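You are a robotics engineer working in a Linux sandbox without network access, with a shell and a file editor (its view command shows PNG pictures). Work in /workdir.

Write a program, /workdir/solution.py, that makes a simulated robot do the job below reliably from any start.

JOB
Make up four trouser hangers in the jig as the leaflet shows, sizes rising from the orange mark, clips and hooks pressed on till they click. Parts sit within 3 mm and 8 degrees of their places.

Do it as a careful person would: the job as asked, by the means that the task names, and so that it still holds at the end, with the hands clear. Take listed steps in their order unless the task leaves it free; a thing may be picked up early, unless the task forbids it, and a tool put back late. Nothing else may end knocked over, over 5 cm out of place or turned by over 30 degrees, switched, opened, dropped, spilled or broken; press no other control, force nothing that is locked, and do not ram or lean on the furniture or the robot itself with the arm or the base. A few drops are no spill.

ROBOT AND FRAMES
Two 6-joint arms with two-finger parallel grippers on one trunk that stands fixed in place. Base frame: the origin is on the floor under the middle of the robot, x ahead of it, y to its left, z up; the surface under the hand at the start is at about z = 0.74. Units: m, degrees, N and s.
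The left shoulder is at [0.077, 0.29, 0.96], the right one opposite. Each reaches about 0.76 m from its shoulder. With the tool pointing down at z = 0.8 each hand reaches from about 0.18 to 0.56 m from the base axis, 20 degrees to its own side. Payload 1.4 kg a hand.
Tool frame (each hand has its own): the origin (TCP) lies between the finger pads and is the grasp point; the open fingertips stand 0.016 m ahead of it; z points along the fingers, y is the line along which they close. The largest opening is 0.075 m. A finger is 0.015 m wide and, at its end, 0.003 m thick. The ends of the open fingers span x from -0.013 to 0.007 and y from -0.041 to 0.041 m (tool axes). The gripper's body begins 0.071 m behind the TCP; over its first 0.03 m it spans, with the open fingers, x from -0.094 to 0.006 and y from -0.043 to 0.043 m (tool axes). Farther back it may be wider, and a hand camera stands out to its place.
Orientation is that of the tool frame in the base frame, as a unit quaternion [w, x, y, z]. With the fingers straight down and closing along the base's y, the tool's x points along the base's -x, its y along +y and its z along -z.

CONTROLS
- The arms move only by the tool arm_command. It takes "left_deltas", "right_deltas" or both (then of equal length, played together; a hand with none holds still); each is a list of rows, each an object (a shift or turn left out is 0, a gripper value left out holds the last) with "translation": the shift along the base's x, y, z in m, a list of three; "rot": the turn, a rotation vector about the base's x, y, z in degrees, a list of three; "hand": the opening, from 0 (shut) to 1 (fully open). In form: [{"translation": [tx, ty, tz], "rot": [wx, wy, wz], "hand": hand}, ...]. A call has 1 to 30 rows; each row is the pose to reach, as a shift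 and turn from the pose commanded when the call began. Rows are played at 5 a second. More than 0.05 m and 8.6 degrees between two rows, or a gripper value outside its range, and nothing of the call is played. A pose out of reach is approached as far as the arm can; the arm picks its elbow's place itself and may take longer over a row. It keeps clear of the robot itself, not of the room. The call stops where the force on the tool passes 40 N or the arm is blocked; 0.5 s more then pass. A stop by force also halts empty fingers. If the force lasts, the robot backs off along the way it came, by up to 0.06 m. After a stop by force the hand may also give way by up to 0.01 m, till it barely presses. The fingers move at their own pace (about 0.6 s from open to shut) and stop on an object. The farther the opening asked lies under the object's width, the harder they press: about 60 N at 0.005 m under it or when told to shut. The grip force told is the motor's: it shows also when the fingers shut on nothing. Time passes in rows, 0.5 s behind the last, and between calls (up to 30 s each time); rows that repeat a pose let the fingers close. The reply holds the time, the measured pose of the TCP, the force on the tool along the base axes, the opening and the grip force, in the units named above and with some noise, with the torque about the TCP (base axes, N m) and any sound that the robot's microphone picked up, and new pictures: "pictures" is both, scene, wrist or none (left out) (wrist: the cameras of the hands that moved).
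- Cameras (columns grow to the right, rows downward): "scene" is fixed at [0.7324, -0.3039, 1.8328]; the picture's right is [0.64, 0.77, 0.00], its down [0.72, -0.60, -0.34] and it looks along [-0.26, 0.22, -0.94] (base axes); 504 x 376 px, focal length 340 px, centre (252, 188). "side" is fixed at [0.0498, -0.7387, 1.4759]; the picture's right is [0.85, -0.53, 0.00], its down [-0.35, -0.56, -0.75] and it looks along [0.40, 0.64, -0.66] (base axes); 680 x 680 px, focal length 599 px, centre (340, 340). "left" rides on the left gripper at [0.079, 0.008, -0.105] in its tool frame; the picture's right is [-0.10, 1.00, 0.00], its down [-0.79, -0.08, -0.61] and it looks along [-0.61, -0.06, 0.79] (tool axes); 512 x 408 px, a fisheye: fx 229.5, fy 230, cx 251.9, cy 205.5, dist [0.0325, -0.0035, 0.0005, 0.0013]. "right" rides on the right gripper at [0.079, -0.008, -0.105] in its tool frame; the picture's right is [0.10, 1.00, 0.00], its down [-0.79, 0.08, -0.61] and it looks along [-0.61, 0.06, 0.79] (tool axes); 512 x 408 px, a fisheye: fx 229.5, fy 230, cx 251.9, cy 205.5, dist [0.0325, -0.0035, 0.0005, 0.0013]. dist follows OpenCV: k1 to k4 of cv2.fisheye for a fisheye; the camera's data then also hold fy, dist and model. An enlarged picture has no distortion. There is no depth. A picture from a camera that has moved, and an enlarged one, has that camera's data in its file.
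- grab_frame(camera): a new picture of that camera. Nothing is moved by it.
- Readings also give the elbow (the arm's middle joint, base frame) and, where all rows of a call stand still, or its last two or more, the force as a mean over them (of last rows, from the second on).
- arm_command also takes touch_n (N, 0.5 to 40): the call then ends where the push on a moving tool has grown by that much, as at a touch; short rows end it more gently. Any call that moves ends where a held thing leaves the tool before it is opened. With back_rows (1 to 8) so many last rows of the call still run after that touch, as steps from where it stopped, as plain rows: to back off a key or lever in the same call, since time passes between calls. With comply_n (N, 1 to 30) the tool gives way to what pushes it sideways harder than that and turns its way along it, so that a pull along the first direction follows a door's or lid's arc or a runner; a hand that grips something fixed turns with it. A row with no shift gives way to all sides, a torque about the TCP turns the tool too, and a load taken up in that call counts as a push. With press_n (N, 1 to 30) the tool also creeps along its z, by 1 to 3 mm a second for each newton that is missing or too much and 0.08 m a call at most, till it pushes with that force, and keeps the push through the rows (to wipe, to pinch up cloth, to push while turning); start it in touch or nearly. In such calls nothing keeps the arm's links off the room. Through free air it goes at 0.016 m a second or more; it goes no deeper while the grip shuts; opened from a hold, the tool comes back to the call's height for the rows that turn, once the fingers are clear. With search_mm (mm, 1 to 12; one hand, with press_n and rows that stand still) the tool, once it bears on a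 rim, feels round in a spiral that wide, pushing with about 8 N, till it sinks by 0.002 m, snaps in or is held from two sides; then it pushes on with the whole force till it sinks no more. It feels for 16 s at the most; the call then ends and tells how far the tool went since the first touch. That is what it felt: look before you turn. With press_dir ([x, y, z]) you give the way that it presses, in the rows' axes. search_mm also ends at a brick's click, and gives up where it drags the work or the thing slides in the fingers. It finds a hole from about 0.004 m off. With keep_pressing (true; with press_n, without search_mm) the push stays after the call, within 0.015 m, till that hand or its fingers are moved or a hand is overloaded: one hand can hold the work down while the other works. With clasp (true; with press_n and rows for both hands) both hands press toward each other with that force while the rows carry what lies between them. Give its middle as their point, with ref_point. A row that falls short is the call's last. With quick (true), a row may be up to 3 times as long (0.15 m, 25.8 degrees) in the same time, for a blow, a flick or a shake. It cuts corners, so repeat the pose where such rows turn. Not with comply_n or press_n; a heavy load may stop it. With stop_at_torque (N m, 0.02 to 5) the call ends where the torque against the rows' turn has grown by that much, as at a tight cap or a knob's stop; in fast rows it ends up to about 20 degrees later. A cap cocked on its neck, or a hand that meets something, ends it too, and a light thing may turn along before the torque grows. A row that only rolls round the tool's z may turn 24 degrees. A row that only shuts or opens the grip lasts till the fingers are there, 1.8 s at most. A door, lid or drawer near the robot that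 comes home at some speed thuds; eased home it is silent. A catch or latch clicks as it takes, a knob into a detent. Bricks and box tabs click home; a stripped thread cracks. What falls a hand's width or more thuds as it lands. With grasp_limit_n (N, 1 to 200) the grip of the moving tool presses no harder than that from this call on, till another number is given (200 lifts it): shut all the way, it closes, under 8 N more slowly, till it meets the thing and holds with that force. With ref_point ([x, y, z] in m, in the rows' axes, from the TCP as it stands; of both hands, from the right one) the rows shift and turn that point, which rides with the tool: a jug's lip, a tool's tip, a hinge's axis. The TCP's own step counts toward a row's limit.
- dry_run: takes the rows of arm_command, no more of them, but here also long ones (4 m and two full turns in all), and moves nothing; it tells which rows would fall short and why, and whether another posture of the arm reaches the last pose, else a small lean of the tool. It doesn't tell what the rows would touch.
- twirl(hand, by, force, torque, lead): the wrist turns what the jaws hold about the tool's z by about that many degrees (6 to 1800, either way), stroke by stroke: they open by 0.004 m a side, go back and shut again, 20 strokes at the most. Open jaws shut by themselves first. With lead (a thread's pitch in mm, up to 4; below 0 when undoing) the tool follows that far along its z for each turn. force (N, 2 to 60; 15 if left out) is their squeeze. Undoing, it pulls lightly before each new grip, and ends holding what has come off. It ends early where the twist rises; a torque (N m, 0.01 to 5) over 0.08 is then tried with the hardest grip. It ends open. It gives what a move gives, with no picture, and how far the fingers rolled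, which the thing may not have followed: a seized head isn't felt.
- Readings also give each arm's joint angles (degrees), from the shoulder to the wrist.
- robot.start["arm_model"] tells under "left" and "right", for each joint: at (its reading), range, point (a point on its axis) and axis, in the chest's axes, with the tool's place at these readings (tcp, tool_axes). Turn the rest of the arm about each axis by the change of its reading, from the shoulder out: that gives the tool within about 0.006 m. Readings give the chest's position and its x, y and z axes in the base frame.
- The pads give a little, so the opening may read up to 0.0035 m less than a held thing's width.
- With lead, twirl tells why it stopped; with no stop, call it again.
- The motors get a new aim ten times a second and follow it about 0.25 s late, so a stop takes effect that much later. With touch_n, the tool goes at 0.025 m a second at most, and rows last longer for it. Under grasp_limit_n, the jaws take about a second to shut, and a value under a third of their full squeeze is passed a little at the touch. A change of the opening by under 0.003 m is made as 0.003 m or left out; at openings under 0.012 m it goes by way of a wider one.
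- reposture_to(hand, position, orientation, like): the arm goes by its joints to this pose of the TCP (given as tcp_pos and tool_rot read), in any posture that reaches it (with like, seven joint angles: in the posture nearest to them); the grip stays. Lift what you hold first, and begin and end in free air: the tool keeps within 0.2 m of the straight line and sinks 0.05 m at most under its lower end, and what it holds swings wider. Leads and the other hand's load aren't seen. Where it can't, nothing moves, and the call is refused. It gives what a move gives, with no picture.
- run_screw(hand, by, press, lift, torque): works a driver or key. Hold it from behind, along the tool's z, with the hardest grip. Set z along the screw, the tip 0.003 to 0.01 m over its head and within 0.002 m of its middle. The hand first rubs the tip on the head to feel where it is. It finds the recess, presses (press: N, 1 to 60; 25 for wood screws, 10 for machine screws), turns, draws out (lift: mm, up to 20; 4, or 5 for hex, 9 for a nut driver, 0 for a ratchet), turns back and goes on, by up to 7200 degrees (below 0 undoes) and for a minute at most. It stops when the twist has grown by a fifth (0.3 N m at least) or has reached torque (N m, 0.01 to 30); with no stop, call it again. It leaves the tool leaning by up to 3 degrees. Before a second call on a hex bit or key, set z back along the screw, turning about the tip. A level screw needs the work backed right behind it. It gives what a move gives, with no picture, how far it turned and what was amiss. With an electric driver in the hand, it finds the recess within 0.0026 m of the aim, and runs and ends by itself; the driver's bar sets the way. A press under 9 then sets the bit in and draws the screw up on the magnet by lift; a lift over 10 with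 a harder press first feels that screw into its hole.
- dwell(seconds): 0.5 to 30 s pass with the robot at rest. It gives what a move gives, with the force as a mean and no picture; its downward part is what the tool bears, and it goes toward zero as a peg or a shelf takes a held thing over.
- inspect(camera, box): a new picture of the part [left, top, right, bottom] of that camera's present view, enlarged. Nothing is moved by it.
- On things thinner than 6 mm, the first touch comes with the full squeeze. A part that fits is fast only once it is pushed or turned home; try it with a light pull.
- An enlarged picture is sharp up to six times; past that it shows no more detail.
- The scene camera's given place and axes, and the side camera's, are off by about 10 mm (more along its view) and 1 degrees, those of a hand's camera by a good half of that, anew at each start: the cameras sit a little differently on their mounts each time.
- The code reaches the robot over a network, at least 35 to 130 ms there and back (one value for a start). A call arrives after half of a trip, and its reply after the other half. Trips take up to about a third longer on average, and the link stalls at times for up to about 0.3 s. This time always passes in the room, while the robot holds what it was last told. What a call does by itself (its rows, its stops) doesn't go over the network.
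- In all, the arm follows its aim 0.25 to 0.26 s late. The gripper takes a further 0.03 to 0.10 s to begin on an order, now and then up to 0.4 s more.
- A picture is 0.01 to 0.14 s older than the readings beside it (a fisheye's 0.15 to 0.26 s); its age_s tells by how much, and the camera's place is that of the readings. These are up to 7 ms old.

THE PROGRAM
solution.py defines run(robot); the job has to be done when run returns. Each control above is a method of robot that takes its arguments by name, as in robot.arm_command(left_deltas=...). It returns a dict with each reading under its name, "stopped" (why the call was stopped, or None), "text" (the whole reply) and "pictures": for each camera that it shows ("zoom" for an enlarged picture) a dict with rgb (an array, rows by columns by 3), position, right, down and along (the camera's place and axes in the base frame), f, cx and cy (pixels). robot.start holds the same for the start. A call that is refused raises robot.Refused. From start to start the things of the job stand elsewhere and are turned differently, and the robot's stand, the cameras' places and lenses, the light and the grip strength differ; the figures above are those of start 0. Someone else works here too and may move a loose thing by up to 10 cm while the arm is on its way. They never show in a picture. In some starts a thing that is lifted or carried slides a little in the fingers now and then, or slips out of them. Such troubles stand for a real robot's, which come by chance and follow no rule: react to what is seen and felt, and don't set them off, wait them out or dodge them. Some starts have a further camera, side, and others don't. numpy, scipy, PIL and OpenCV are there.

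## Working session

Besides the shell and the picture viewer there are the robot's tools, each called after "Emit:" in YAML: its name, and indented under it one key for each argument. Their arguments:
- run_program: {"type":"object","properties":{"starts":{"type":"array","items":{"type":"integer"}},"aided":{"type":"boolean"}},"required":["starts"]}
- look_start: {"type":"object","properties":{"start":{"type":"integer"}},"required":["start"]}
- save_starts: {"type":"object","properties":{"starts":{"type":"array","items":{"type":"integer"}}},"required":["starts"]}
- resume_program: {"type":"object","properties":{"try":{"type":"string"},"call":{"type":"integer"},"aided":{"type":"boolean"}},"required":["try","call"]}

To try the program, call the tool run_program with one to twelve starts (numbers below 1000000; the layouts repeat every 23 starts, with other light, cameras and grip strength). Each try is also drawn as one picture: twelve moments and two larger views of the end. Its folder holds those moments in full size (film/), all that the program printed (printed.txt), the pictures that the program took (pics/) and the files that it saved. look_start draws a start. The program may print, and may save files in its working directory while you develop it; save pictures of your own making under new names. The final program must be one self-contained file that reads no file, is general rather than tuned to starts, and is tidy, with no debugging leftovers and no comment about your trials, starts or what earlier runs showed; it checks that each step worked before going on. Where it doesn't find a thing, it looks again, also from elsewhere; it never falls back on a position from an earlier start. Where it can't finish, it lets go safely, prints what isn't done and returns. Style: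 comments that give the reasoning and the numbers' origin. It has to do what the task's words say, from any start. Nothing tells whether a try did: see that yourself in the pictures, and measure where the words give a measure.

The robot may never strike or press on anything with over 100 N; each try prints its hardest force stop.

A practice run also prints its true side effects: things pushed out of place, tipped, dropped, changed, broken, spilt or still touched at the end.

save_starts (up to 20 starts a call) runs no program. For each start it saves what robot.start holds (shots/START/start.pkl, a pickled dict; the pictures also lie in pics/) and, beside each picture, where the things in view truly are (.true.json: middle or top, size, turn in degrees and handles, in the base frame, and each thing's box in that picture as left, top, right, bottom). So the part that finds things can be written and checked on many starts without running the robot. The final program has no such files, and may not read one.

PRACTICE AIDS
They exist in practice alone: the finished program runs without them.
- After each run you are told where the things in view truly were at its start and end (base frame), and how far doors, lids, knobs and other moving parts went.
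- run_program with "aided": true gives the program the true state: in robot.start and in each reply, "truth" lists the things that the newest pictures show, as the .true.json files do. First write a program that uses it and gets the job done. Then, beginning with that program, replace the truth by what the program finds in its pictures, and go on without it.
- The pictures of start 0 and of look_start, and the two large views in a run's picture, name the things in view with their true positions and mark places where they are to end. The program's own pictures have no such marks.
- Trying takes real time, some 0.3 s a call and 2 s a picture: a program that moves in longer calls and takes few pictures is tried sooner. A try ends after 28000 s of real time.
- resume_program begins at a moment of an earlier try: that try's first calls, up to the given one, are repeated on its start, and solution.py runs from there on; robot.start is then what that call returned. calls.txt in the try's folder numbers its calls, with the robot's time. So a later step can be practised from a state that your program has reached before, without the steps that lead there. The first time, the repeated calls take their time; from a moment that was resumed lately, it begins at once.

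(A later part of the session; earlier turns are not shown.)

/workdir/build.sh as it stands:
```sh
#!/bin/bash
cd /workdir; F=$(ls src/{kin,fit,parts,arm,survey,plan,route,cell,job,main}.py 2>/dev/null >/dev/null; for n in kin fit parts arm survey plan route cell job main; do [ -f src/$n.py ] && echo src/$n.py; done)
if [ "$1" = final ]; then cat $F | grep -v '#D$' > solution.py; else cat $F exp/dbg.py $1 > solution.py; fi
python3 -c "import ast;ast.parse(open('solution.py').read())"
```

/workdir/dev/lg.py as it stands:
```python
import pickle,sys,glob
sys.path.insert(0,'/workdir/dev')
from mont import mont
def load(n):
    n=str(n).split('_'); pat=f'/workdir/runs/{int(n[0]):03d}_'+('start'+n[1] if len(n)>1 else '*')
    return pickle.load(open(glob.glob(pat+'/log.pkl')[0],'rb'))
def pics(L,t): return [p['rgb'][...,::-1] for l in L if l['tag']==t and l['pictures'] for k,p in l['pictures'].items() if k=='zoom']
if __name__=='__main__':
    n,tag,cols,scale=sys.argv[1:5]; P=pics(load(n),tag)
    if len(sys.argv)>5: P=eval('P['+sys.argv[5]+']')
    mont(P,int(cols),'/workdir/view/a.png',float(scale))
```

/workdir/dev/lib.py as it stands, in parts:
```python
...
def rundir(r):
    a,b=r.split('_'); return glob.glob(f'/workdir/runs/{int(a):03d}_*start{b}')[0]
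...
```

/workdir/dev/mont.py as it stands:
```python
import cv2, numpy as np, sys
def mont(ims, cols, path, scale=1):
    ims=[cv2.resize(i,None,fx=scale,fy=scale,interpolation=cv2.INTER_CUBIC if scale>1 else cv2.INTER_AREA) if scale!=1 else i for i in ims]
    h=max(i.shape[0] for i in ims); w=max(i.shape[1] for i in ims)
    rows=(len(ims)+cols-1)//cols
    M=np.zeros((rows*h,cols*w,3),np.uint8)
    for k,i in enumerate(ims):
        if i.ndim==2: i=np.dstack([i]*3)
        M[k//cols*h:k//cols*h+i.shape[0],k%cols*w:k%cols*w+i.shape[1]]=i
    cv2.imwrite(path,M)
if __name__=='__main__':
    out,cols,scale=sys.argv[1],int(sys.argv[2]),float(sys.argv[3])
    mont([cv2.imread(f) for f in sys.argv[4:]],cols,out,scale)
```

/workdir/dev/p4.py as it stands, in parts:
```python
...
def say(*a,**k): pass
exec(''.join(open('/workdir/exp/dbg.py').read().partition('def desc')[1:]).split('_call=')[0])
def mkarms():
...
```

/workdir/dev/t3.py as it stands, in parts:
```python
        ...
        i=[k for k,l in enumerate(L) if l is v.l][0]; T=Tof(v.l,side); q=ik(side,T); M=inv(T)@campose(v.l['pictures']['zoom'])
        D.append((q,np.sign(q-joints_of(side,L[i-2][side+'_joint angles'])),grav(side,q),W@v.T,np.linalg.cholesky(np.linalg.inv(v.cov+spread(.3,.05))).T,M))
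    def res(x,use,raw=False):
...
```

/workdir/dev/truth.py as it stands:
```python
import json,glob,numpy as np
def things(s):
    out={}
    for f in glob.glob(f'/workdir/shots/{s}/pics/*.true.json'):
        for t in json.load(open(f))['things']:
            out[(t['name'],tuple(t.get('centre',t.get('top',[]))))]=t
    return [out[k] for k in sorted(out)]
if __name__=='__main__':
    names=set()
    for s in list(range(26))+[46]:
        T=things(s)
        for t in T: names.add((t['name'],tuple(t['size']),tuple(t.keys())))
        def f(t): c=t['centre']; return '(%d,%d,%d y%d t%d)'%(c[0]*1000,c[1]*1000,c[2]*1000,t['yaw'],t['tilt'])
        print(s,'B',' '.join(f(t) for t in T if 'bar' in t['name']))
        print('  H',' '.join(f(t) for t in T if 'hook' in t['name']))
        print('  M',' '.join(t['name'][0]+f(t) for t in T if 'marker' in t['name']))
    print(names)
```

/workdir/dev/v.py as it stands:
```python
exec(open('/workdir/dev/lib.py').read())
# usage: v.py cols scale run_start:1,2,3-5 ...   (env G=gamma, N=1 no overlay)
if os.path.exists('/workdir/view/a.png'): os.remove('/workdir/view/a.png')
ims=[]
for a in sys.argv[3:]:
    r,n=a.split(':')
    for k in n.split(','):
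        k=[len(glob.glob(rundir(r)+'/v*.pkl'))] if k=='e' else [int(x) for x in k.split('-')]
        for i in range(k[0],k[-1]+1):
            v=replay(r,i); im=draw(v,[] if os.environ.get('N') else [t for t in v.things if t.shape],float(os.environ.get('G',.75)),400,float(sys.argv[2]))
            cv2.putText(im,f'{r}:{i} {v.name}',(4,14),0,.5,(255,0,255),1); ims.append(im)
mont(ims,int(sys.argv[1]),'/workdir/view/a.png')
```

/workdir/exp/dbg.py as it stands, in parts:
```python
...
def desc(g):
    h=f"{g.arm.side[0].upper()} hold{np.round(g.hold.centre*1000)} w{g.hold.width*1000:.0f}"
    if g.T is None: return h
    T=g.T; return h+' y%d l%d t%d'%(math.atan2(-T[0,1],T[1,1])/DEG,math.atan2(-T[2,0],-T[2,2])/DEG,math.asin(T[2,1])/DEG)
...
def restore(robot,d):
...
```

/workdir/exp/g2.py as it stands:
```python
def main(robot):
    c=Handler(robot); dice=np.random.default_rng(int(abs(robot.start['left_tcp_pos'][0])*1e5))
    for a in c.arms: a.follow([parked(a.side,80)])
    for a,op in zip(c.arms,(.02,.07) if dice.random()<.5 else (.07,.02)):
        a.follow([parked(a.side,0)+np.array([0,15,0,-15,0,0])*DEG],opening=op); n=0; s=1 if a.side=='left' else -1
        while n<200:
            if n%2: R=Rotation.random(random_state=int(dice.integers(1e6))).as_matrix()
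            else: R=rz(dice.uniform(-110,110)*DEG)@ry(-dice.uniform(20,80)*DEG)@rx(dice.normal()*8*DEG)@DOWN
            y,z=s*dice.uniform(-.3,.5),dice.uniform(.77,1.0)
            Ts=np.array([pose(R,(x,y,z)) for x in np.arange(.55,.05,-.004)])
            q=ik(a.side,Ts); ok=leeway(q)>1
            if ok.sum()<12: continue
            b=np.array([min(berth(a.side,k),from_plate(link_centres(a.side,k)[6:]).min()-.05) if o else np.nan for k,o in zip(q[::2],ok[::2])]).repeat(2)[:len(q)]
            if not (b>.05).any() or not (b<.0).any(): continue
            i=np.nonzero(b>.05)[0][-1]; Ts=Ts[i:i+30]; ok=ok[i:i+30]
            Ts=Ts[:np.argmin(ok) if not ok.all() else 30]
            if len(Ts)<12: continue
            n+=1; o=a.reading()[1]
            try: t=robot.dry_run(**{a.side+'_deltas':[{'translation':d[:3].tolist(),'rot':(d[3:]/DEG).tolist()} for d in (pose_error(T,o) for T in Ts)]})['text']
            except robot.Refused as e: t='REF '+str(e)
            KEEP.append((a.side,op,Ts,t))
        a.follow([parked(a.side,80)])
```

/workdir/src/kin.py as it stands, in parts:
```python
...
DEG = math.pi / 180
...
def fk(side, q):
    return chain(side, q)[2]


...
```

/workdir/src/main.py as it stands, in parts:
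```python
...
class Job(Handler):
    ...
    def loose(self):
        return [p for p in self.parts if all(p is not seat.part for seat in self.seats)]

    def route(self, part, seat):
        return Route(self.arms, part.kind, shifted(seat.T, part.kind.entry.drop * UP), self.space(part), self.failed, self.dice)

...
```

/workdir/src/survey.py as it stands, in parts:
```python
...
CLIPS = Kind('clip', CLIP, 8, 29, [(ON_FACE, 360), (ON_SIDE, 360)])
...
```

```bash
cd /workdir; cat dev/o.sh; cat exp/dbg.py | head -70; grep -n "right clip 4" -A400 runs/029_start98/printed.txt | head -3
```

```text
#!/bin/bash
# usage: o.sh run_start from_call [to_call]
r=${1%_*}; s=${1#*_}; f=$(ls -d /workdir/runs/$(printf %03d $r)_*start$s)/out.txt
grep -v "! .'stops so far" $f | awk -v a=${2:-0} -v b=${3:-99999} '{n=substr($1,2)+0} n>=a&&n<=b' | sed -E 's/Traceback.*File "solution.py", line ([0-9]+), in ([a-z_]+)(.*)File "solution.py", line/TB \2:\1 ../; s/[~^]{3,}//g; s/hand out of reach approached as far as the arm can: //; s/<advance<fill//; s/the arm would //' | cut -c1-${W:-260}


import re, pickle, time, traceback, sys
NP=[0]; CALLS=[0]; T00=time.time(); KEEP=[]
np.set_printoptions(precision=1,suppress=True,linewidth=170,legacy='1.25')
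U=np.array([1000,1000,1000,57.3,57.3,57.3])
def who():
    f=sys._getframe(2); n=[]
    while f and len(n)<2:
        if f.f_code.co_name not in('refit','watch'): n.append(f.f_code.co_name)
        f=f.f_back
    return {'check_grip':'held','pick':'pre','hand_over':'offer','aim':'target','fit':'after'}.get(n[0],n[0])
def say(*a,tag=0):
    if tag==1: a=(who(),)+a[1:]
    if tag==2: a=a+('<'.join(f.name for f in traceback.extract_tb(a[1].__traceback__)[::-1]),)
    with open('out.txt','a') as f: f.write(f'c{CALLS[0]} p{NP[0]+1} '+' '.join(' '.join(str(x) for x in a).split()).replace('[ ','[').replace(' ]',']').replace('. ',' ').replace('.]',']').replace(', ',' ')+'\n')
def desc(g):
    h=f"{g.arm.side[0].upper()} hold{np.round(g.hold.centre*1000)} w{g.hold.width*1000:.0f}"
    if g.T is None: return h
    T=g.T; return h+' y%d l%d t%d'%(math.atan2(-T[0,1],T[1,1])/DEG,math.atan2(-T[2,0],-T[2,2])/DEG,math.asin(T[2,1])/DEG)
_call=Link.call
def _logged(s,name,**k):
    r=_call(s,name,**k); CALLS[0]+=1
    extra=[t for t in r['text'].split('\n') if t and not t.startswith(('left_','right_','chest','time','left joints','right joints')) and 'times; it' not in t and 'stops so far' not in t and 'since the first touch' not in t and 'it sank and bears' not in t]
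    if extra and name not in('grab_frame','dry_run'): say('  !',re.sub(r'hand out of reach, approached as far as the arm can: |rows? [-0-9, ]+:?|the arm would |; the commanded pose.*|\(the readings are from.*','',str(extra))[:200])
    return r
Link.call=_logged
def shot(v,things,name):
    NP[0]+=1; name=name or who()
    names={id(v):k for k,v in dict(JIG=JIG,BAR=BAR,CLIP=CLIP,MARKER=MARKER,HOOK=HOOK,F0=FINGERS[0],F1=FINGERS[1],PALM=PALM).items()}
    pack=lambda t:(names.get(id(t.shape)),getattr(getattr(t,'kind',None),'name',None),t.T.copy(),t.cov.copy(),getattr(t,'prior',None))
    pickle.dump(dict(name=name,call=CALLS[0],jpg=cv2.imencode('.jpg',v.raw.clip(0,255).astype(np.uint8),[1,97,cv2.IMWRITE_JPEG_SAMPLING_FACTOR,cv2.IMWRITE_JPEG_SAMPLING_FACTOR_444])[1],T=v.T,f=v.f,centre=v.centre,things=[pack(t) for t in things],screens=[pack(t) for t in v.screens if t not in things],balance=getattr(v,'balance',None)),open(f'v{NP[0]:03d}.pkl','wb'))
def dump(job,seat):
    ix=lambda p:job.parts.index(p) if p in job.parts else None
    pickle.dump(dict(jig=job.jig,scene=job.scene,floor=job.floor,parts=[(p.kind.name,{k:v for k,v in vars(p).items() if k not in('kind','shape','prior')}) for p in job.parts],
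        seat=job.seats.index(seat),seats=[ix(s.part) for s in job.seats],q=[a.reading()[0] for a in job.arms],gaps=[a.get('finger_gap') for a in job.arms],
        lenses={c:{**{k:v for k,v in p.items() if k!='rgb'},'shape':p['rgb'].shape} for c,p in job.link.lenses.items()},
        arms=[({k:v for k,v in vars(a).items() if k not in('link','load','held')},a.load and (ix(a.load),a.load.kind.holds.index(a.held.hold),a.held.T,a.held.grip,a.held.opening)) for a in job.arms]),open(f'd{CALLS[0]:04d}.pkl','wb'))
def restore(robot,d):
    robot.start['pictures']={c:{**p,'rgb':np.zeros(p['shape'],np.uint8)} for c,p in d['lenses'].items()}
    job=Job(robot); K={k.name:k for k in KINDS}; job.jig,job.scene,job.floor=d['jig'],d['scene'],d['floor']
    for n,v in d['parts']: p=Part(K[n],v['T']); vars(p).update(v); job.parts.append(p)
    job.seats=seats_of(job.jig)
    for s,i in zip(job.seats,d['seats']): s.part=None if i is None else job.parts[i]
    for a,(v,h) in zip(job.arms,d['arms']):
        vars(a).update(v)
        if h: a.load=job.parts[h[0]]; a.held=Grasp(a,a.load.kind.holds[h[1]],*h[2:],0)
    return job
def final_look(job):
    p=job.link.enlarge('scene',job.scene,apply(job.jig,box((-.115,.115),(-.13,.13),(0,.15))),.01)
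    shot(View(p,job.scene),[],'end')
if 'run' in globals(): main=run
def resumed(robot,upto=20):
    job=restore(robot,STATE)
    for seat in job.seats[:upto]:
        if not seat.part: job.fill(seat)
    job.leave(); final_look(job)
def run(robot):
    try: main(robot)
    except Exception: say('CRASH',traceback.format_exc()); print('CRASH')
    pickle.dump(KEEP,open('keep.pkl','wb'))
    say('END real %d s cpu %d s'%(time.time()-T00,time.process_time()))
1:Stopped, as the right clip 4 could not be fitted. Not done: right clip 4, right clip 3, right clip 2, right clip 1, red marker, blue marker, green marker, yellow marker, hook 4, hook 3, hook 2, hook 1.
```

```bash
cd /workdir; W=150 dev/o.sh 29_98 345 470 | grep -v " held \| pre \|closed" | head -50
```

```text
c345 p82 press 20 [-1.6 3.1 -3.5] [0.9 -1.9 11.9]
c346 p82 press 24 [-2.2 3.4 -4.4] [0.3 -0.2 14.9]
c347 p82 ! ['heard: snap']
c347 p82 press 28 [-2.3 3.4 -5.4] [1.7 -1.8 14.2]
c349 p82 === right clip 4
c351 p82 examine clip [64 64 37 37] [-0.3 -0.7 -0.9] at [17 -275.8 8.2] [-1 0 0] -0.9
c351 p83 route pass 4.6 R hold[0 0 10] w22 y-80 l14 t0
c360 p85 step pass 4.4 L hold[0 0 45] w22
c363 p85 offer clip [56 56] [-0.8 -3.3 -1.7] [0.5 -0.1 0.1]
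c371 p87 step fit 4.7 L hold[0 0 45] w22 y-1 l32 t-4
c371 p87 TROUBLE a pose is out of reach joints_for<fit
c374 p88 step fit 5.9 L hold[0 0 45] w22 y-1 l32 t-4
c374 p88 TROUBLE a pose is out of reach joints_for<fit
c377 p89 step fit 8.6 L hold[0 0 45] w22 y-1 l32 t-4
c377 p89 TROUBLE a pose is out of reach joints_for<fit
c380 p90 step pass 7.1 R hold[0 0 10] w17
c383 p90 offer clip [62 48] [-2.2 5.5 -1.2] [-0.3 0 -0.2]
c389 p92 step pass 4.4 L hold[0 0 45] w22
c393 p92 offer clip [43 42] [0.2 -3.6 -0.6] [-2.1 -0.2 -1]
c400 p94 step pass 7.3 R hold[0 0 10] w22
c404 p94 offer clip [62 61] [1.1 3 0.9] [-0 0.4 0.4]
c412 p96 step pass 4.7 L hold[0 0 45] w22
c416 p96 offer clip [48 44] [-1.5 -3.6 -1.4] [0.6 0 0.6]
c423 p98 step pass 7.1 R hold[0 0 24] w17
c426 p98 offer clip [39 39] [-2 2.5 0.2] [0.2 0.1 0.2]
c434 p100 step pass 4.4 L hold[0 0 45] w22
c438 p100 offer clip [40 40] [1.1 -3.8 -1.1] [-0.3 -0.1 0]
c445 p102 step pass 7.3 R hold[0 0 24] w17
c449 p102 offer clip [47 52] [-1.5 0.4 -1] [0.2 -0.3 0]
c457 p104 step pass 4.4 L hold[0 0 45] w22
c461 p104 offer clip [57 57] [-1.5 -2.3 0.7] [-0 -0.3 -0]
c467 p106 step fit 4.7 L hold[0 0 45] w22 y-2 l32 t-4
c467 p106 TROUBLE a pose is out of reach joints_for<fit
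c470 p107 step pass 9.1 R hold[0 0 24] w22
```

```bash
cd /workdir; cat src/kin.py | sed -n 60,154p; cat dev/p6.py | head -30; ls runs/029_start98/d0*.pkl | xargs -n1 basename | tr '\n' ' '
```

```text
    return pose(T[:3, :3].T, -T[:3, :3].T @ T[:3, 3])


def apply(T, points):
    return np.asarray(points) @ T[:3, :3].T + T[:3, 3]


def shifted(T, by):
    T = T.copy()
    T[..., :3, 3] += by
    return T


def backed(T, distance):
    """A tool pose drawn back along its fingers."""
    return shifted(T, -distance * T[..., :3, 2])


def turned(T, R, about):
    return pose(R, about - R @ about) @ T


def nudged(T, d):
    """T shifted by d[:3] and turned on the spot by d[3:]."""
    return pose(rot(d[3:]) @ T[:3, :3], T[:3, 3] + d[:3])


def pose_error(A, B):
    """The nudge that takes pose B to pose A."""
    return np.r_[A[:3, 3] - B[:3, 3], Rotation.from_matrix(A[:3, :3] @ B[:3, :3].T).as_rotvec()]


def nearest(poses, T):
    return min(poses, key=lambda other: np.linalg.norm(other - T))


# ---------------------------------------------------------------- the arms' geometry
# The links' lengths and the joints' ranges (less two degrees) are those of robot.start['arm_model'].
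BASE = {'left': np.array([0.06, 0.3, 0.96]), 'right': np.array([0.06, -0.3, 0.96])}
LOW = np.array([-140, -88, 17, -88, -88, -118]) * DEG
HIGH = np.array([140, 118, 175, 88, 88, 118]) * DEG


def joints_of(side, angles):
    """The six true joints among the seven that are read, counted alike for both arms."""
    s = -1 if side == 'left' else 1
    return np.array([s * angles[0], angles[1], angles[3], angles[4], s * (angles[5] - 90), s * angles[6]]) * DEG


def chain(side, q):
    """A point on each joint's axis, the axes, and the tool's pose."""
    R1 = rz(q[0])
    p2 = BASE[side] + R1 @ [0.02, 0, 0]
    p3 = p2 + R1 @ ry(q[1]) @ [0, 0, 0.264]
    p4 = p3 + R1 @ ry(q[1] + q[2]) @ [-0.06, 0, 0.245]
    R4 = R1 @ ry(q[1] + q[2] + q[3])
    p5 = p4 + R4 @ [0, 0, 0.074]
    R = R4 @ rx(q[4]) @ rz(q[5])
    return (np.array([BASE[side], p2, p3, p4, p5, p5]),
            np.array([R1[:, 2], R1[:, 1], R1[:, 1], R1[:, 1], R4[:, 0], R[:, 2]]),
            pose(R, p5 + R @ [0.044, 0, 0.1663]))


def fk(side, q):
    return chain(side, q)[2]


def ik(side, T):
    """The joint angles for one tool pose or an array of them; NaN where out of reach."""
    R = T[..., :3, :3]
    w = T[..., :3, 3] - R @ [0.044, 0, 0.1663] - BASE[side]
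    head = np.arctan2(w[..., 1], w[..., 0])
    c, s = np.cos(head)[..., None], np.sin(head)[..., None]
    ahead, aside = c * R[..., 0, :] + s * R[..., 1, :], c * R[..., 1, :] - s * R[..., 0, :]
    pitch = np.arctan2(ahead[..., 2], R[..., 2, 2]) % (2 * math.pi)
    r = np.hypot(w[..., 0], w[..., 1]) - 0.02 - 0.074 * np.sin(pitch)
    z = w[..., 2] - 0.074 * np.cos(pitch)
    upper, fore = 0.264, math.hypot(0.06, 0.245)
    bend = (r * r + z * z - upper ** 2 - fore ** 2) / (2 * upper * fore)
    bend = np.arccos(np.where(np.abs(bend) <= 1, bend, np.nan))
    shoulder = np.arctan2(r, z) - np.arctan2(fore * np.sin(bend), upper + fore * np.cos(bend))
    elbow = bend + math.atan2(0.06, 0.245)
    return np.stack([head, shoulder, elbow, pitch - shoulder - elbow, np.arcsin(np.clip(-aside[..., 2], -1, 1)),
                     np.arctan2(aside[..., 0], aside[..., 1])], -1)


def jacobian(side, q, point):
    points, axes, _ = chain(side, q)
    return np.cross(axes, point - points).T


def leeway(q):
    """How far postures are from the nearest joint limit, in degrees. A nearly straight elbow counts a quarter."""
    return np.nan_to_num(np.minimum((q - LOW) * [1, 1, 0.25, 1, 1, 1], HIGH - q).min(-1) / DEG, nan=-90)

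__name__='x'; exec(open('/workdir/dev/p1.py').read())
for s in eval(sys.argv[1]):
    J,P=layout(s); job=Job(R_); job.jig,job.parts,job.seats=J,P,seats_of(J)
    for seat in job.seats[:16]:
        C=[p for p in job.loose() if p.kind is seat.kind]
        if C: C[0].T=seat.T; seat.part=C[0]
    for p,seat in zip([p for p in job.loose() if p.kind is HOOKS],job.seats[16:]):
        r=job.route(p,seat); o='%d %s fin'%(s,seat.name)+str([round(float(f[0].cost),1) if f else None for f in r.finals.values()])
        G=[g for a in job.arms for g in grasps(a,HOOKS,p.T,r.space)]
        for w in (15,44,4):
            g=sorted([g for g in G if round(g.hold.width*1000)==w],key=lambda g:g.cost)[:3]
            if g: o+=' | w%d %.1f one %.1f'%(w,g[0].cost,min(r.by_hand(k).cost for k in g))+(' two %.1f'%min(r.by_hand(k,True).cost for k in g[:2]) if w==15 else '')
        print(o,flush=True); p.T=seat.T; seat.part=p
d0072.pkl d0081.pkl d0092.pkl d0103.pkl d0114.pkl d0123.pkl d0134.pkl d0144.pkl d0159.pkl d0169.pkl d0179.pkl d0206.pkl d0217.pkl d0228.pkl d0254.pkl d0264.pkl d0274.pkl d0301.pkl d0312.pkl d0322.pkl d0349.pkl d0360.pkl d0371.pkl d0374.pkl d0377.pkl d0380.pkl d0389.pkl d0400.pkl d0412.pkl d0423.pkl d0434.pkl d0445.pkl d0457.pkl d0467.pkl d0470.pkl d0480.pkl d0491.pkl d0494.pkl d0496.pkl d0507.pkl d0518.pkl d0521.pkl d0530.pkl d0542.pkl d0545.pkl 
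```

```bash
cd /workdir; cat dev/lib.py | head -20; cat dev/res.sh; ls dev | tr '\n' ' '; grep -l restore dev/*.py
```

```text
import sys,time,pickle,glob
sys.path.insert(0,'/workdir/dev')
from lg import *
from truth import things
import os
for _f in 'kin fit parts arm survey plan route cell job main'.split():
    if os.path.exists(f'/workdir/src/{_f}.py'): exec(compile(open(f'/workdir/src/{_f}.py').read(),_f+'.py','exec'))
np.set_printoptions(precision=2,suppress=True,linewidth=170)
U=np.array([1000,1000,1000,57.3,57.3,57.3])
def draw(v,things,gamma=.7,most=900,scale=1):
    im=np.ascontiguousarray((255*(v.raw[...,::-1].clip(0,255)/255)**gamma).astype(np.uint8))
    if scale!=1: im=cv2.resize(im,None,fx=scale,fy=scale,interpolation=cv2.INTER_CUBIC)
    for t in things:
        P,o,ol,_=v.edges(t,most)
        for u,k in zip((v.project(P)+.5)*scale,ol): im[int(u[1]),int(u[0])]=(0,0,255) if k else (0,255,0)
    return im
SH=dict(JIG=JIG,BAR=BAR,CLIP=CLIP,MARKER=MARKER,HOOK=HOOK,F0=FINGERS[0],F1=FINGERS[1],PALM=PALM)
def rundir(r):
    a,b=r.split('_'); return glob.glob(f'/workdir/runs/{int(a):03d}_*start{b}')[0]
def unpack(t):
#!/bin/bash
# usage: res.sh dumpfile [exp/x.py | upto]  -> solution.py that goes on from that state
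cd /workdir; if [[ "$2" == *.py ]]; then ./build.sh $2; else ./build.sh; echo "main=lambda r:resumed(r,${2:-20})" >> solution.py; fi
echo "import base64; STATE=pickle.loads(base64.b64decode('$(base64 -w0 $1)'))" >> solution.py
P.pkl b2.py b3.py berth.pkl bundle.py c1.py c2.py ed.py fing.py found0.pkl found1.pkl found10.pkl found11.pkl found12.pkl found13.pkl found14.pkl found15.pkl found16.pkl found17.pkl found18.pkl found19.pkl found2.pkl found20.pkl found21.pkl found22.pkl found3.pkl found4.pkl found5.pkl found6.pkl found7.pkl found8.pkl found9.pkl frames.pkl g1.py g2.py g3.py lg.py lib.py m1.py m2.py m3.py mont.py names.py o.sh p1.py p2.py p3.py p4.py p5.py p6.py pre.py pshapes.py q1.py q2.py q3.py q4.py q5.py refits.pkl res.sh s1.py s2.py s3.py s4.py s5.py st.py survey.pkl sv.py t1.py t2.py t3.py top.py truth.py v.py 
```

```bash
cd /workdir; cp -r src src_ctx6a; cat >> dev/lib.py <<'EOF'
def load_job(r,n):
    """job restored offline from dump n of run r; readings are faked from the dump"""
    import types
    d=pickle.load(open(f'{rundir(r)}/d{n:04d}.pkl','rb')); st={}
    for s,q,g in zip(('left','right'),d['q'],d['gaps']):
        sg=-1 if s=='left' else 1; a=q/DEG
        st[s+'_joint angles']=[sg*a[0],a[1],0,a[2],a[3],sg*a[4]+90,sg*a[5]]; st[s+'_tcp_pos']=fk(s,q)[:3,3]; st[s+'_finger_gap']=g
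    src=open('/workdir/exp/dbg.py').read(); exec(src[src.index('def restore'):src.index('def final_look')],globals())
    job=restore(types.SimpleNamespace(start=st),d); return job,job.seats[d['seat']]
_s=open('/workdir/exp/dbg.py').read(); exec(_s[_s.index('def desc'):_s.index('_call=')])
EOF
cat > dev/r1.py <<'EOF'
exec(open('/workdir/dev/lib.py').read())
for r,n in (('29_98',349),('29_96',0),('29_105',0),('29_102',0),('29_104',0),('29_108',0),('29_101',0),('29_103',0),('29_106',0),('29_107',0)):
    for f in sorted(glob.glob(rundir(r)+'/d*.pkl')):
        if pickle.load(open(f,'rb'))['seat']==8: n=int(f[-8:-4]); break
    job,seat=load_job(r,n); p=[p for p in job.loose() if p.kind is CLIPS][0]; R=job.route(p,seat)
    print(r,job.jig[:2,3],[(desc(f[0])[-12:],round(f[0].cost,1),len(f)) for f in R.finals.values() if f] ,[a.side[0] for a,f in R.finals.items() if f], job.arms[1].errors[16:18]*1000)
EOF
cd dev; python3 r1.py
```

```text
29_98 [ 0.42 -0.04] [(' y0 l29 t-15', np.float64(1.9), 7), ('22 y0 l25 t0', np.float64(0.0), 15)] ['l', 'r'] [-26.16   4.04]
29_96 [ 0.47 -0.03] [(' y1 l40 t-15', np.float64(3.1), 4), ('22 y1 l29 t0', np.float64(0.1), 11)] ['l', 'r'] [1.79 4.73]
29_105 [0.54 0.02] [(' y0 l45 t-15', np.float64(3.9), 3), ('22 y0 l35 t0', np.float64(1.1), 9)] ['l', 'r'] [16.06  3.47]
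29_102 [0.47 0.01] [('22 y0 l40 t0', np.float64(1.9), 8), ('22 y0 l29 t0', np.float64(0.3), 10)] ['l', 'r'] [-14.87  -0.92]
29_104 [0.46 0.07] [('22 y0 l35 t0', np.float64(0.7), 10), ('22 y0 l35 t0', np.float64(0.7), 10)] ['l', 'r'] [-5.85 -3.8 ]
29_108 [0.43 0.01] [('22 y0 l35 t0', np.float64(0.8), 9), ('22 y0 l25 t0', np.float64(0.1), 15)] ['l', 'r'] [ 1.56 -1.27]
29_101 [0.39 0.02] [('22 y0 l29 t0', np.float64(0.3), 12), ('22 y0 l20 t0', np.float64(0.0), 19)] ['l', 'r'] [ 4.33 -0.66]
29_103 [0.42 0.01] [('22 y0 l35 t0', np.float64(0.8), 9), ('22 y0 l25 t0', np.float64(0.0), 17)] ['l', 'r'] [21.32 -7.29]
29_106 [0.49 0.01] [('22 y0 l45 t0', np.float64(2.5), 7), ('22 y0 l29 t0', np.float64(0.3), 10)] ['l', 'r'] [9.89 0.57]
29_107 [ 0.48 -0.08] [(' y-15 l55 t0', np.float64(6.2), 2), ('22 y0 l29 t0', np.float64(0.1), 12)] ['l', 'r'] [-6.67  0.82]
```

```bash
cd /workdir; W=200 dev/o.sh 29_96 362 382; echo; W=150 dev/o.sh 29_105 376 495 | grep -v " held \|closed\|press " | head -40
```

```text
c362 p82 press 16 [-4.4 3.3 -4.5] [2.4 -0.7 8.5]
c363 p82 press 20 [-5 4 -5.1] [1.4 0.0 9.1]
c364 p82 press 24 [-5.5 4 -5.7] [1.9 -1.6 13.6]
c365 p82 ! ['heard: snap']
c365 p82 press 28 [-5.6 3.6 -7] [2.1 -1.7 13.8]
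c367 p82 === right clip 4
c369 p82 examine clip [38 62 61 38] [-5.2 0 -0.1] at [-70.4 -219.2 9] [-1 -0 0] 0.4
c369 p83 route pass 6.7 R hold[0 0 24] w22 y-19 l29 t0
c371 p83 pre clip [66 66] [3.8 -0.7 -1.3] [-0.5 -0 0]
c372 p84 ! ['stopped in (right hand): the force on the tool passed its limit at 54 N
c372 p84 TROUBLE the right arm was stopped (stopped in row 6 (right hand): the force on the tool passed its limit at 54 N (the readings are from after the stop); the commanded pose is now the measured
c377 p84 examine clip [61 60 40 40] [-0.3 -2.1 0.2] at [105.9 -246 9.3] [-1 0 0] 0.4
c377 p85 route pass 6.4 R hold[0 0 10] w22 y101 l5 t-1
c380 p85 pre clip [0 1] [0 0 0] [0 0 0]
c380 p86 TROUBLE a clip is not where it was pick<take_up

c379 p87 step fit 6.9 L hold[0 0 45] w22 y-2 l47 t-4
c379 p87 TROUBLE a pose is out of reach joints_for<fit
c382 p88 step pass 9.1 R hold[0 0 24] w17
c386 p88 offer clip [54 53] [-1 3.6 -1.8] [0.3 -0.6 0.9]
c392 p90 step pass 6.4 L hold[0 0 45] w22
c396 p90 offer clip [60 60] [-1.1 -2.3 1.6] [-0.1 -0.1 0]
c403 p92 step fit 7.7 L hold[0 0 45] w22 y0 l47 t-5
c405 p92 jig left 0.79 [1 -2.4 4.2 -0.4 -0.9 0.2] 26
c407 p94 target bar [1 19] [0 0 0] [0 0 0]
c415 p95 hop [0 0 0] [1 1.1 0.3] -6.0 [1.6 -1.0 0.7]
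c416 p95 down [1.7 -0.2 11.5 -0.2 -0.3 0.2] [-0.5 2.0 2.0]
c419 p95 check_seat clip [5 48] [1.7 7.1 6] [12.1 1.1 -2.6]
c422 p96 examine clip [60 40] [-0.9 1.5 -4.4] at [90.8 -66.4 48.1] [0 -0.2 1] 13.4
c422 p97 seated [8.8 12.3]
c422 p97 TROUBLE the right clip 4 is not well seated check_seat<fit
c426 p97 examine clip [65 40] [-0.2 1.8 -0.8] at [90.6 -64.5 47.4] [0 -0.2 1] 12.6
c426 p98 route pass 11.7 R hold[0 0 45] w22 y-20 l42 t7
c428 p98 pre clip [56 56] [0.9 -2.3 1.6] [0.1 0 -0.4]
c432 p99 TROUBLE the fingers did not close on the part as planned close_on<pick<take_up
c437 p99 examine clip [47 28] [0.3 -0.3 -2.3] at [91.8 -67.2 46.7] [0 -0.2 1] 12.0
c437 p100 route pass 13.3 R hold[0 0 24] w17 y71 l52 t1
c439 p100 pre clip [42 42] [-1.6 1.6 1.9] [-0.5 0.2 0.1]
c443 p101 TROUBLE the fingers did not close on the part as planned close_on<pick<take_up
c448 p101 examine clip [64 37] [1.6 -1 -1.7] at [91.9 -66.7 46.9] [0 -0.2 1] 12.3
c448 p102 route pass 13.0 R hold[0 0 45] w22 y-13 l45 t5
c450 p102 pre clip [55 57] [0.5 -2.3 1.3] [0 0.5 -0.8]
c455 p104 step fit 5.3 R hold[0 0 45] w22 y-3 l51 t0
c457 p104 jig right 0.67 [-0.3 0.4 1.2 0.3 -0.2 0.4] 3
c459 p106 target bar [2 29] [0 0 0] [0 0 0]
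c467 p107 hop [0 0 0] [6.9 0.8 -0.2] -9.2 [0.6 0.3 10.9]
c468 p107 down [9.9 1.6 26.7 -0.3 -2.5 -0.3] [-5.3 0.3 21.6]
c477 p107 hop [-0 -0 -0] [-0.7 -0.8 -0.1] -5.5 [-0.3 -0.2 0.5]
c478 p107 down [18 5.2 29.9 1.4 -4.7 -0.1] [0.6 0.0 7.8]
c487 p107 hop [1.8 -0 0] [2 0.2 -0.1] -7.6 [-1.3 -1.4 -0.1]
c488 p107 down [2.4 0 11 0.2 -0.4 -0.2] [-1.0 -0.8 0.2]
c491 p107 check_seat clip [23 34] [1.6 -0.4 0.6] [0.4 -1.1 1.8]
c493 p108 examine clip [22 15] [-0.3 -2.4 -0.6] at [89.6 -77.4 45.9] [-0.1 0 1] 12.2
c493 p109 TROUBLE a clip is not in its seat check_seat<fit
```

```bash
cd /workdir; python3 dev/v.py 4 0.7 29_96:82-85 29_105:94,95,96,107; W=150 dev/o.sh 29_96 383 392; grep -n "^37[12]" runs/029_start96/calls.txt | cut -c1-400
```

```text
c384 p86 examine clip [58 59 35 35] [-3.7 -2.5 1] at [-161.5 -373.8 9.9] [-1 0 0.1] 1.0
c384 p87 route pass 6.2 R hold[0 0 10] w22 y-108 l29 t-1
c386 p87 pre clip [52 52] [1.6 0.3 -0.7] [-2.6 -0.4 0.6]
c389 p88 closed 0.0213 0.022 [2.2 -1.3 0.6 -0.6 -1.1 -0.3] [1.6 0.4 5.4]
c391 p88 held clip [51 49] [-0.6 -1.2 -1.5] [-2.2 0.5 1.3]
c391 p89 step pass 5.6 L hold[0 0 45] w22
371:371 591.8 s inspect
372:372 593.7 s arm_command
```

View /workdir/view/a.png

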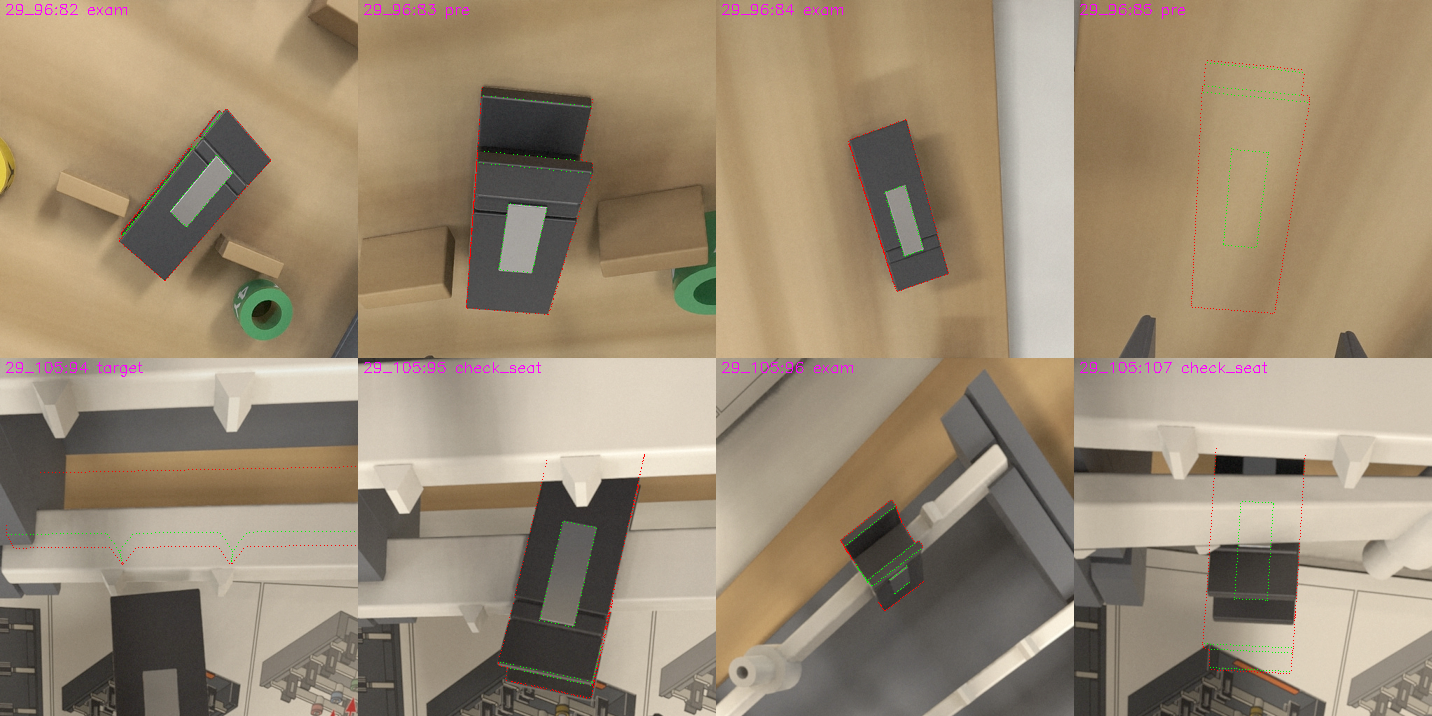

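```bash
cd /workdir; W=130 dev/o.sh 29_105 60 215 | grep -v " held \|closed\| pre \|examine\|route\|jig " | awk '/=== bar 4/,/=== bar 3/; /=== left clip 4/,/=== left clip 3/' | head -40; grep -h "target bar" runs/029_start105/out.txt | cut -c1-90 | head; cat src/parts.py | sed -n 1,60p
```

```text
c155 p42 === left clip 4
c165 p45 step pass 3.4 L hold[0 0 45] w22
c168 p45 offer clip [56 54] [0.8 -4.1 2.5] [1 -0.3 0.2]
c175 p47 step fit 1.0 L hold[0 0 45] w22 y0 l34 t0
c179 p49 target bar [55 57] [0.3 0.3 -0.1] [0.1 -1 -0.1]
c187 p50 hop [0 0 0] [-0.5 -0.5 0] -8.5 [1.4 -1.8 -0.2]
c188 p50 down [-0.3 -0.3 12.3 0 -0.1 0] [-0.8 0.7 -0.1]
c191 p50 check_seat clip [65 65] [1 -0.2 2] [0.1 -0.2 0.3]
c191 p51 seated [2.2 0.4]
c195 p51 poke 5.0 L hold[0 0 45] w22 y0 l40 t0 [1.3 -1.0 0.2]
c196 p51 press 4 [-1.3 1.3 -2.1] [0.3 -0.1 4.8]
c197 p51 press 8 [-2.6 0.4 -3.6] [-0.7 0.8 4.6]
c198 p51 press 12 [-3.2 0.6 -4.5] [0.9 -0.7 9.4]
c199 p51 press 16 [-5.3 0.7 -6.4] [0.5 -0.9 13.0]
c200 p51 press 20 [-6.2 1.2 -7.1] [1.1 0.5 12.4]
c201 p51 press 24 [-7 1.7 -8.8] [2.6 -0.2 15.7]
c202 p51 ! ['heard: snap']
c202 p51 press 28 [-8.7 3 -11.9] [2.2 -0.4 17.5]
c204 p51 === left clip 3
c179 p49 target bar [55 57] [0.3 0.3 -0.1] [0.1 -1 -0.1]
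c229 p58 target bar [78 78] [0.2 -0.6 -0] [0 -0.5 -0.1]
c274 p67 target bar [77 78] [0 -0.7 -0.1] [0 -0.5 -0.1]
c317 p76 target bar [78 78] [-0 0.5 -0.1] [0 -0.5 -0]
c407 p94 target bar [1 19] [0 0 0] [0 0 0]
c459 p106 target bar [2 29] [0 0 0] [0 0 0]
c586 p123 target bar [4 6] [0 0 0] [0 0 0]
c596 p127 target bar [5 4] [0 0 0] [0 0 0]
c634 p131 target bar [3 3] [0 0 0] [0 0 0]
c694 p135 target bar [3 7] [0 0 0] [0 0 0]

# ---------------------------------------------------------------- the parts, in mm
def jig_pieces():
    pieces = [box((-115, 115), (-130, 130), (0, 4)), box((-115.2, -101), (-70, 70), (0, 4.3))]
    gaps = [-118.85, -90, -30, 30, 90, 118.85]
    for s in (-1, 1):
        pieces.append(box((-115, 115), (s * 110, s * 130), (4, 41)))
        pieces.append([(x, s * y, z) for x in (-115, 115)
                       for y, z in ((120.6, 41), (130, 41), (130, 52), (122.7, 52), (120.6, 48.6))])
        pieces += [box((a + 3.85, b - 3.85), (s * 110, s * 120.6), (41, 48.6))
                   + box((a + 5.85, b - 5.85), (s * 110, s * 120.6), (52,)) for a, b in zip(gaps, gaps[1:])]
    return pieces


SOCKETS = [(95, 187 + 66 * k) for k in range(4)]
PEGS = [(x, -190 - 62 * k) for x in (-55, -135) for k in range(4)]


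def board_pieces():
    """The board that the jig is fixed to, with its holders for hooks, clips and bars."""
    return ([box((-190, 150), (-430, 430), (-10, 0))]
            + [lathe([(r, 0), (r, z)], 16, at) for at in SOCKETS for r, z in ((7.8, 15.7), (2.6, 16))]
            + [box((x - 3, x + 3), (y - 12, y + 12), (0, 18)) for x, y in PEGS]
            + [box((x + s * 4.5, x + s * 9.5), (y - 5.5, y + 5.5), (0, 10))
               for x in range(-145, 12, 52) for y in (245, 335) for s in (-1, 1)])


def bar_pieces(sides=24):
    bumps = [[(x, s * at + y, z) for x in (-3.6, 3.6) for y, z in ((-3.5, 17.5), (0, 22.5), (3.5, 17.5))]
             for s in (-1, 1) for at in (60.5, 89.5)]
    return [box((-3.45, 3.45), (-119.8, 119.8), (0.7, 17.5)), lathe([(10, 3.7), (10, 21.1)], sides),
            lathe([(5.9, 21.1), (5.9, 38)], sides), lathe([(2.5, 37), (2.5, 38.25)], 12)] + bumps


def clip_pieces():
    pieces = [box((-8.1, 8.1), (-11, 11), (41, 45))]
    for s in (-1, 1):
        for profile in (((6, 0), (8.1, 0), (8.1, 41), (4, 41), (4, 4.4)), ((4.6, 45), (8.1, 45), (9.5, 55.7), (6.9, 56))):
            pieces.append([(s * x, y, z) for y in (-11, 11) for x, z in profile])
        pieces.append(box((s * 8.1, s * 8.7), (-4, 4), (20, 44)))
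    return pieces


def marker_pieces(sides=24):
    return [lathe([(11, 0), (11, 16)], sides), lathe([(6.4, -0.25), (6.4, 16.25)], sides)]


LOOP_Z, LOOP_R = 72.7, 20.3
WIRE = np.array([(0, 30.3), (0, 45.9)] + [(-LOOP_R * math.cos(a), LOOP_Z + LOOP_R * math.sin(a))
                                        for a in np.linspace(-71, 200, 15) * DEG])


def hook_pieces(sides=24):
    runs = np.diff(WIRE, axis=0)
    runs /= np.linalg.norm(runs, axis=1)[:, None]
    mitres = np.vstack([runs[:1], runs]) + np.vstack([runs, runs[-1:]])
    mitres *= 2 / (mitres * mitres).sum(1)[:, None]
    rings = [[(a, y + b * v, z - b * u) for a, b, _ in lathe([(1.6, 0)], sides // 2)]
             for (y, z), (u, v) in zip(WIRE, mitres)]
    return [lathe([(1.3, 0), (2, 1.2), (2, 14)], sides // 2), lathe([(7.5, 14), (7.5, 27.3), (3.8, 30.3)], sides)] + \
```

```bash
cd /workdir; python3 dev/v.py 4 0.7 29_105:47,56,74,92; W=130 dev/o.sh 29_105 60 120 | grep -A12 "=== bar 4" | grep -v closed | head -14; W=130 dev/o.sh 29_105 40 75 | tail -12 | grep "hop\|down\|seat"
```

```text
c75 p21 hop [0 0 0] [-0.5 -0.3 0.2] -7.3 [0.1 -0.1 -0.5]
```

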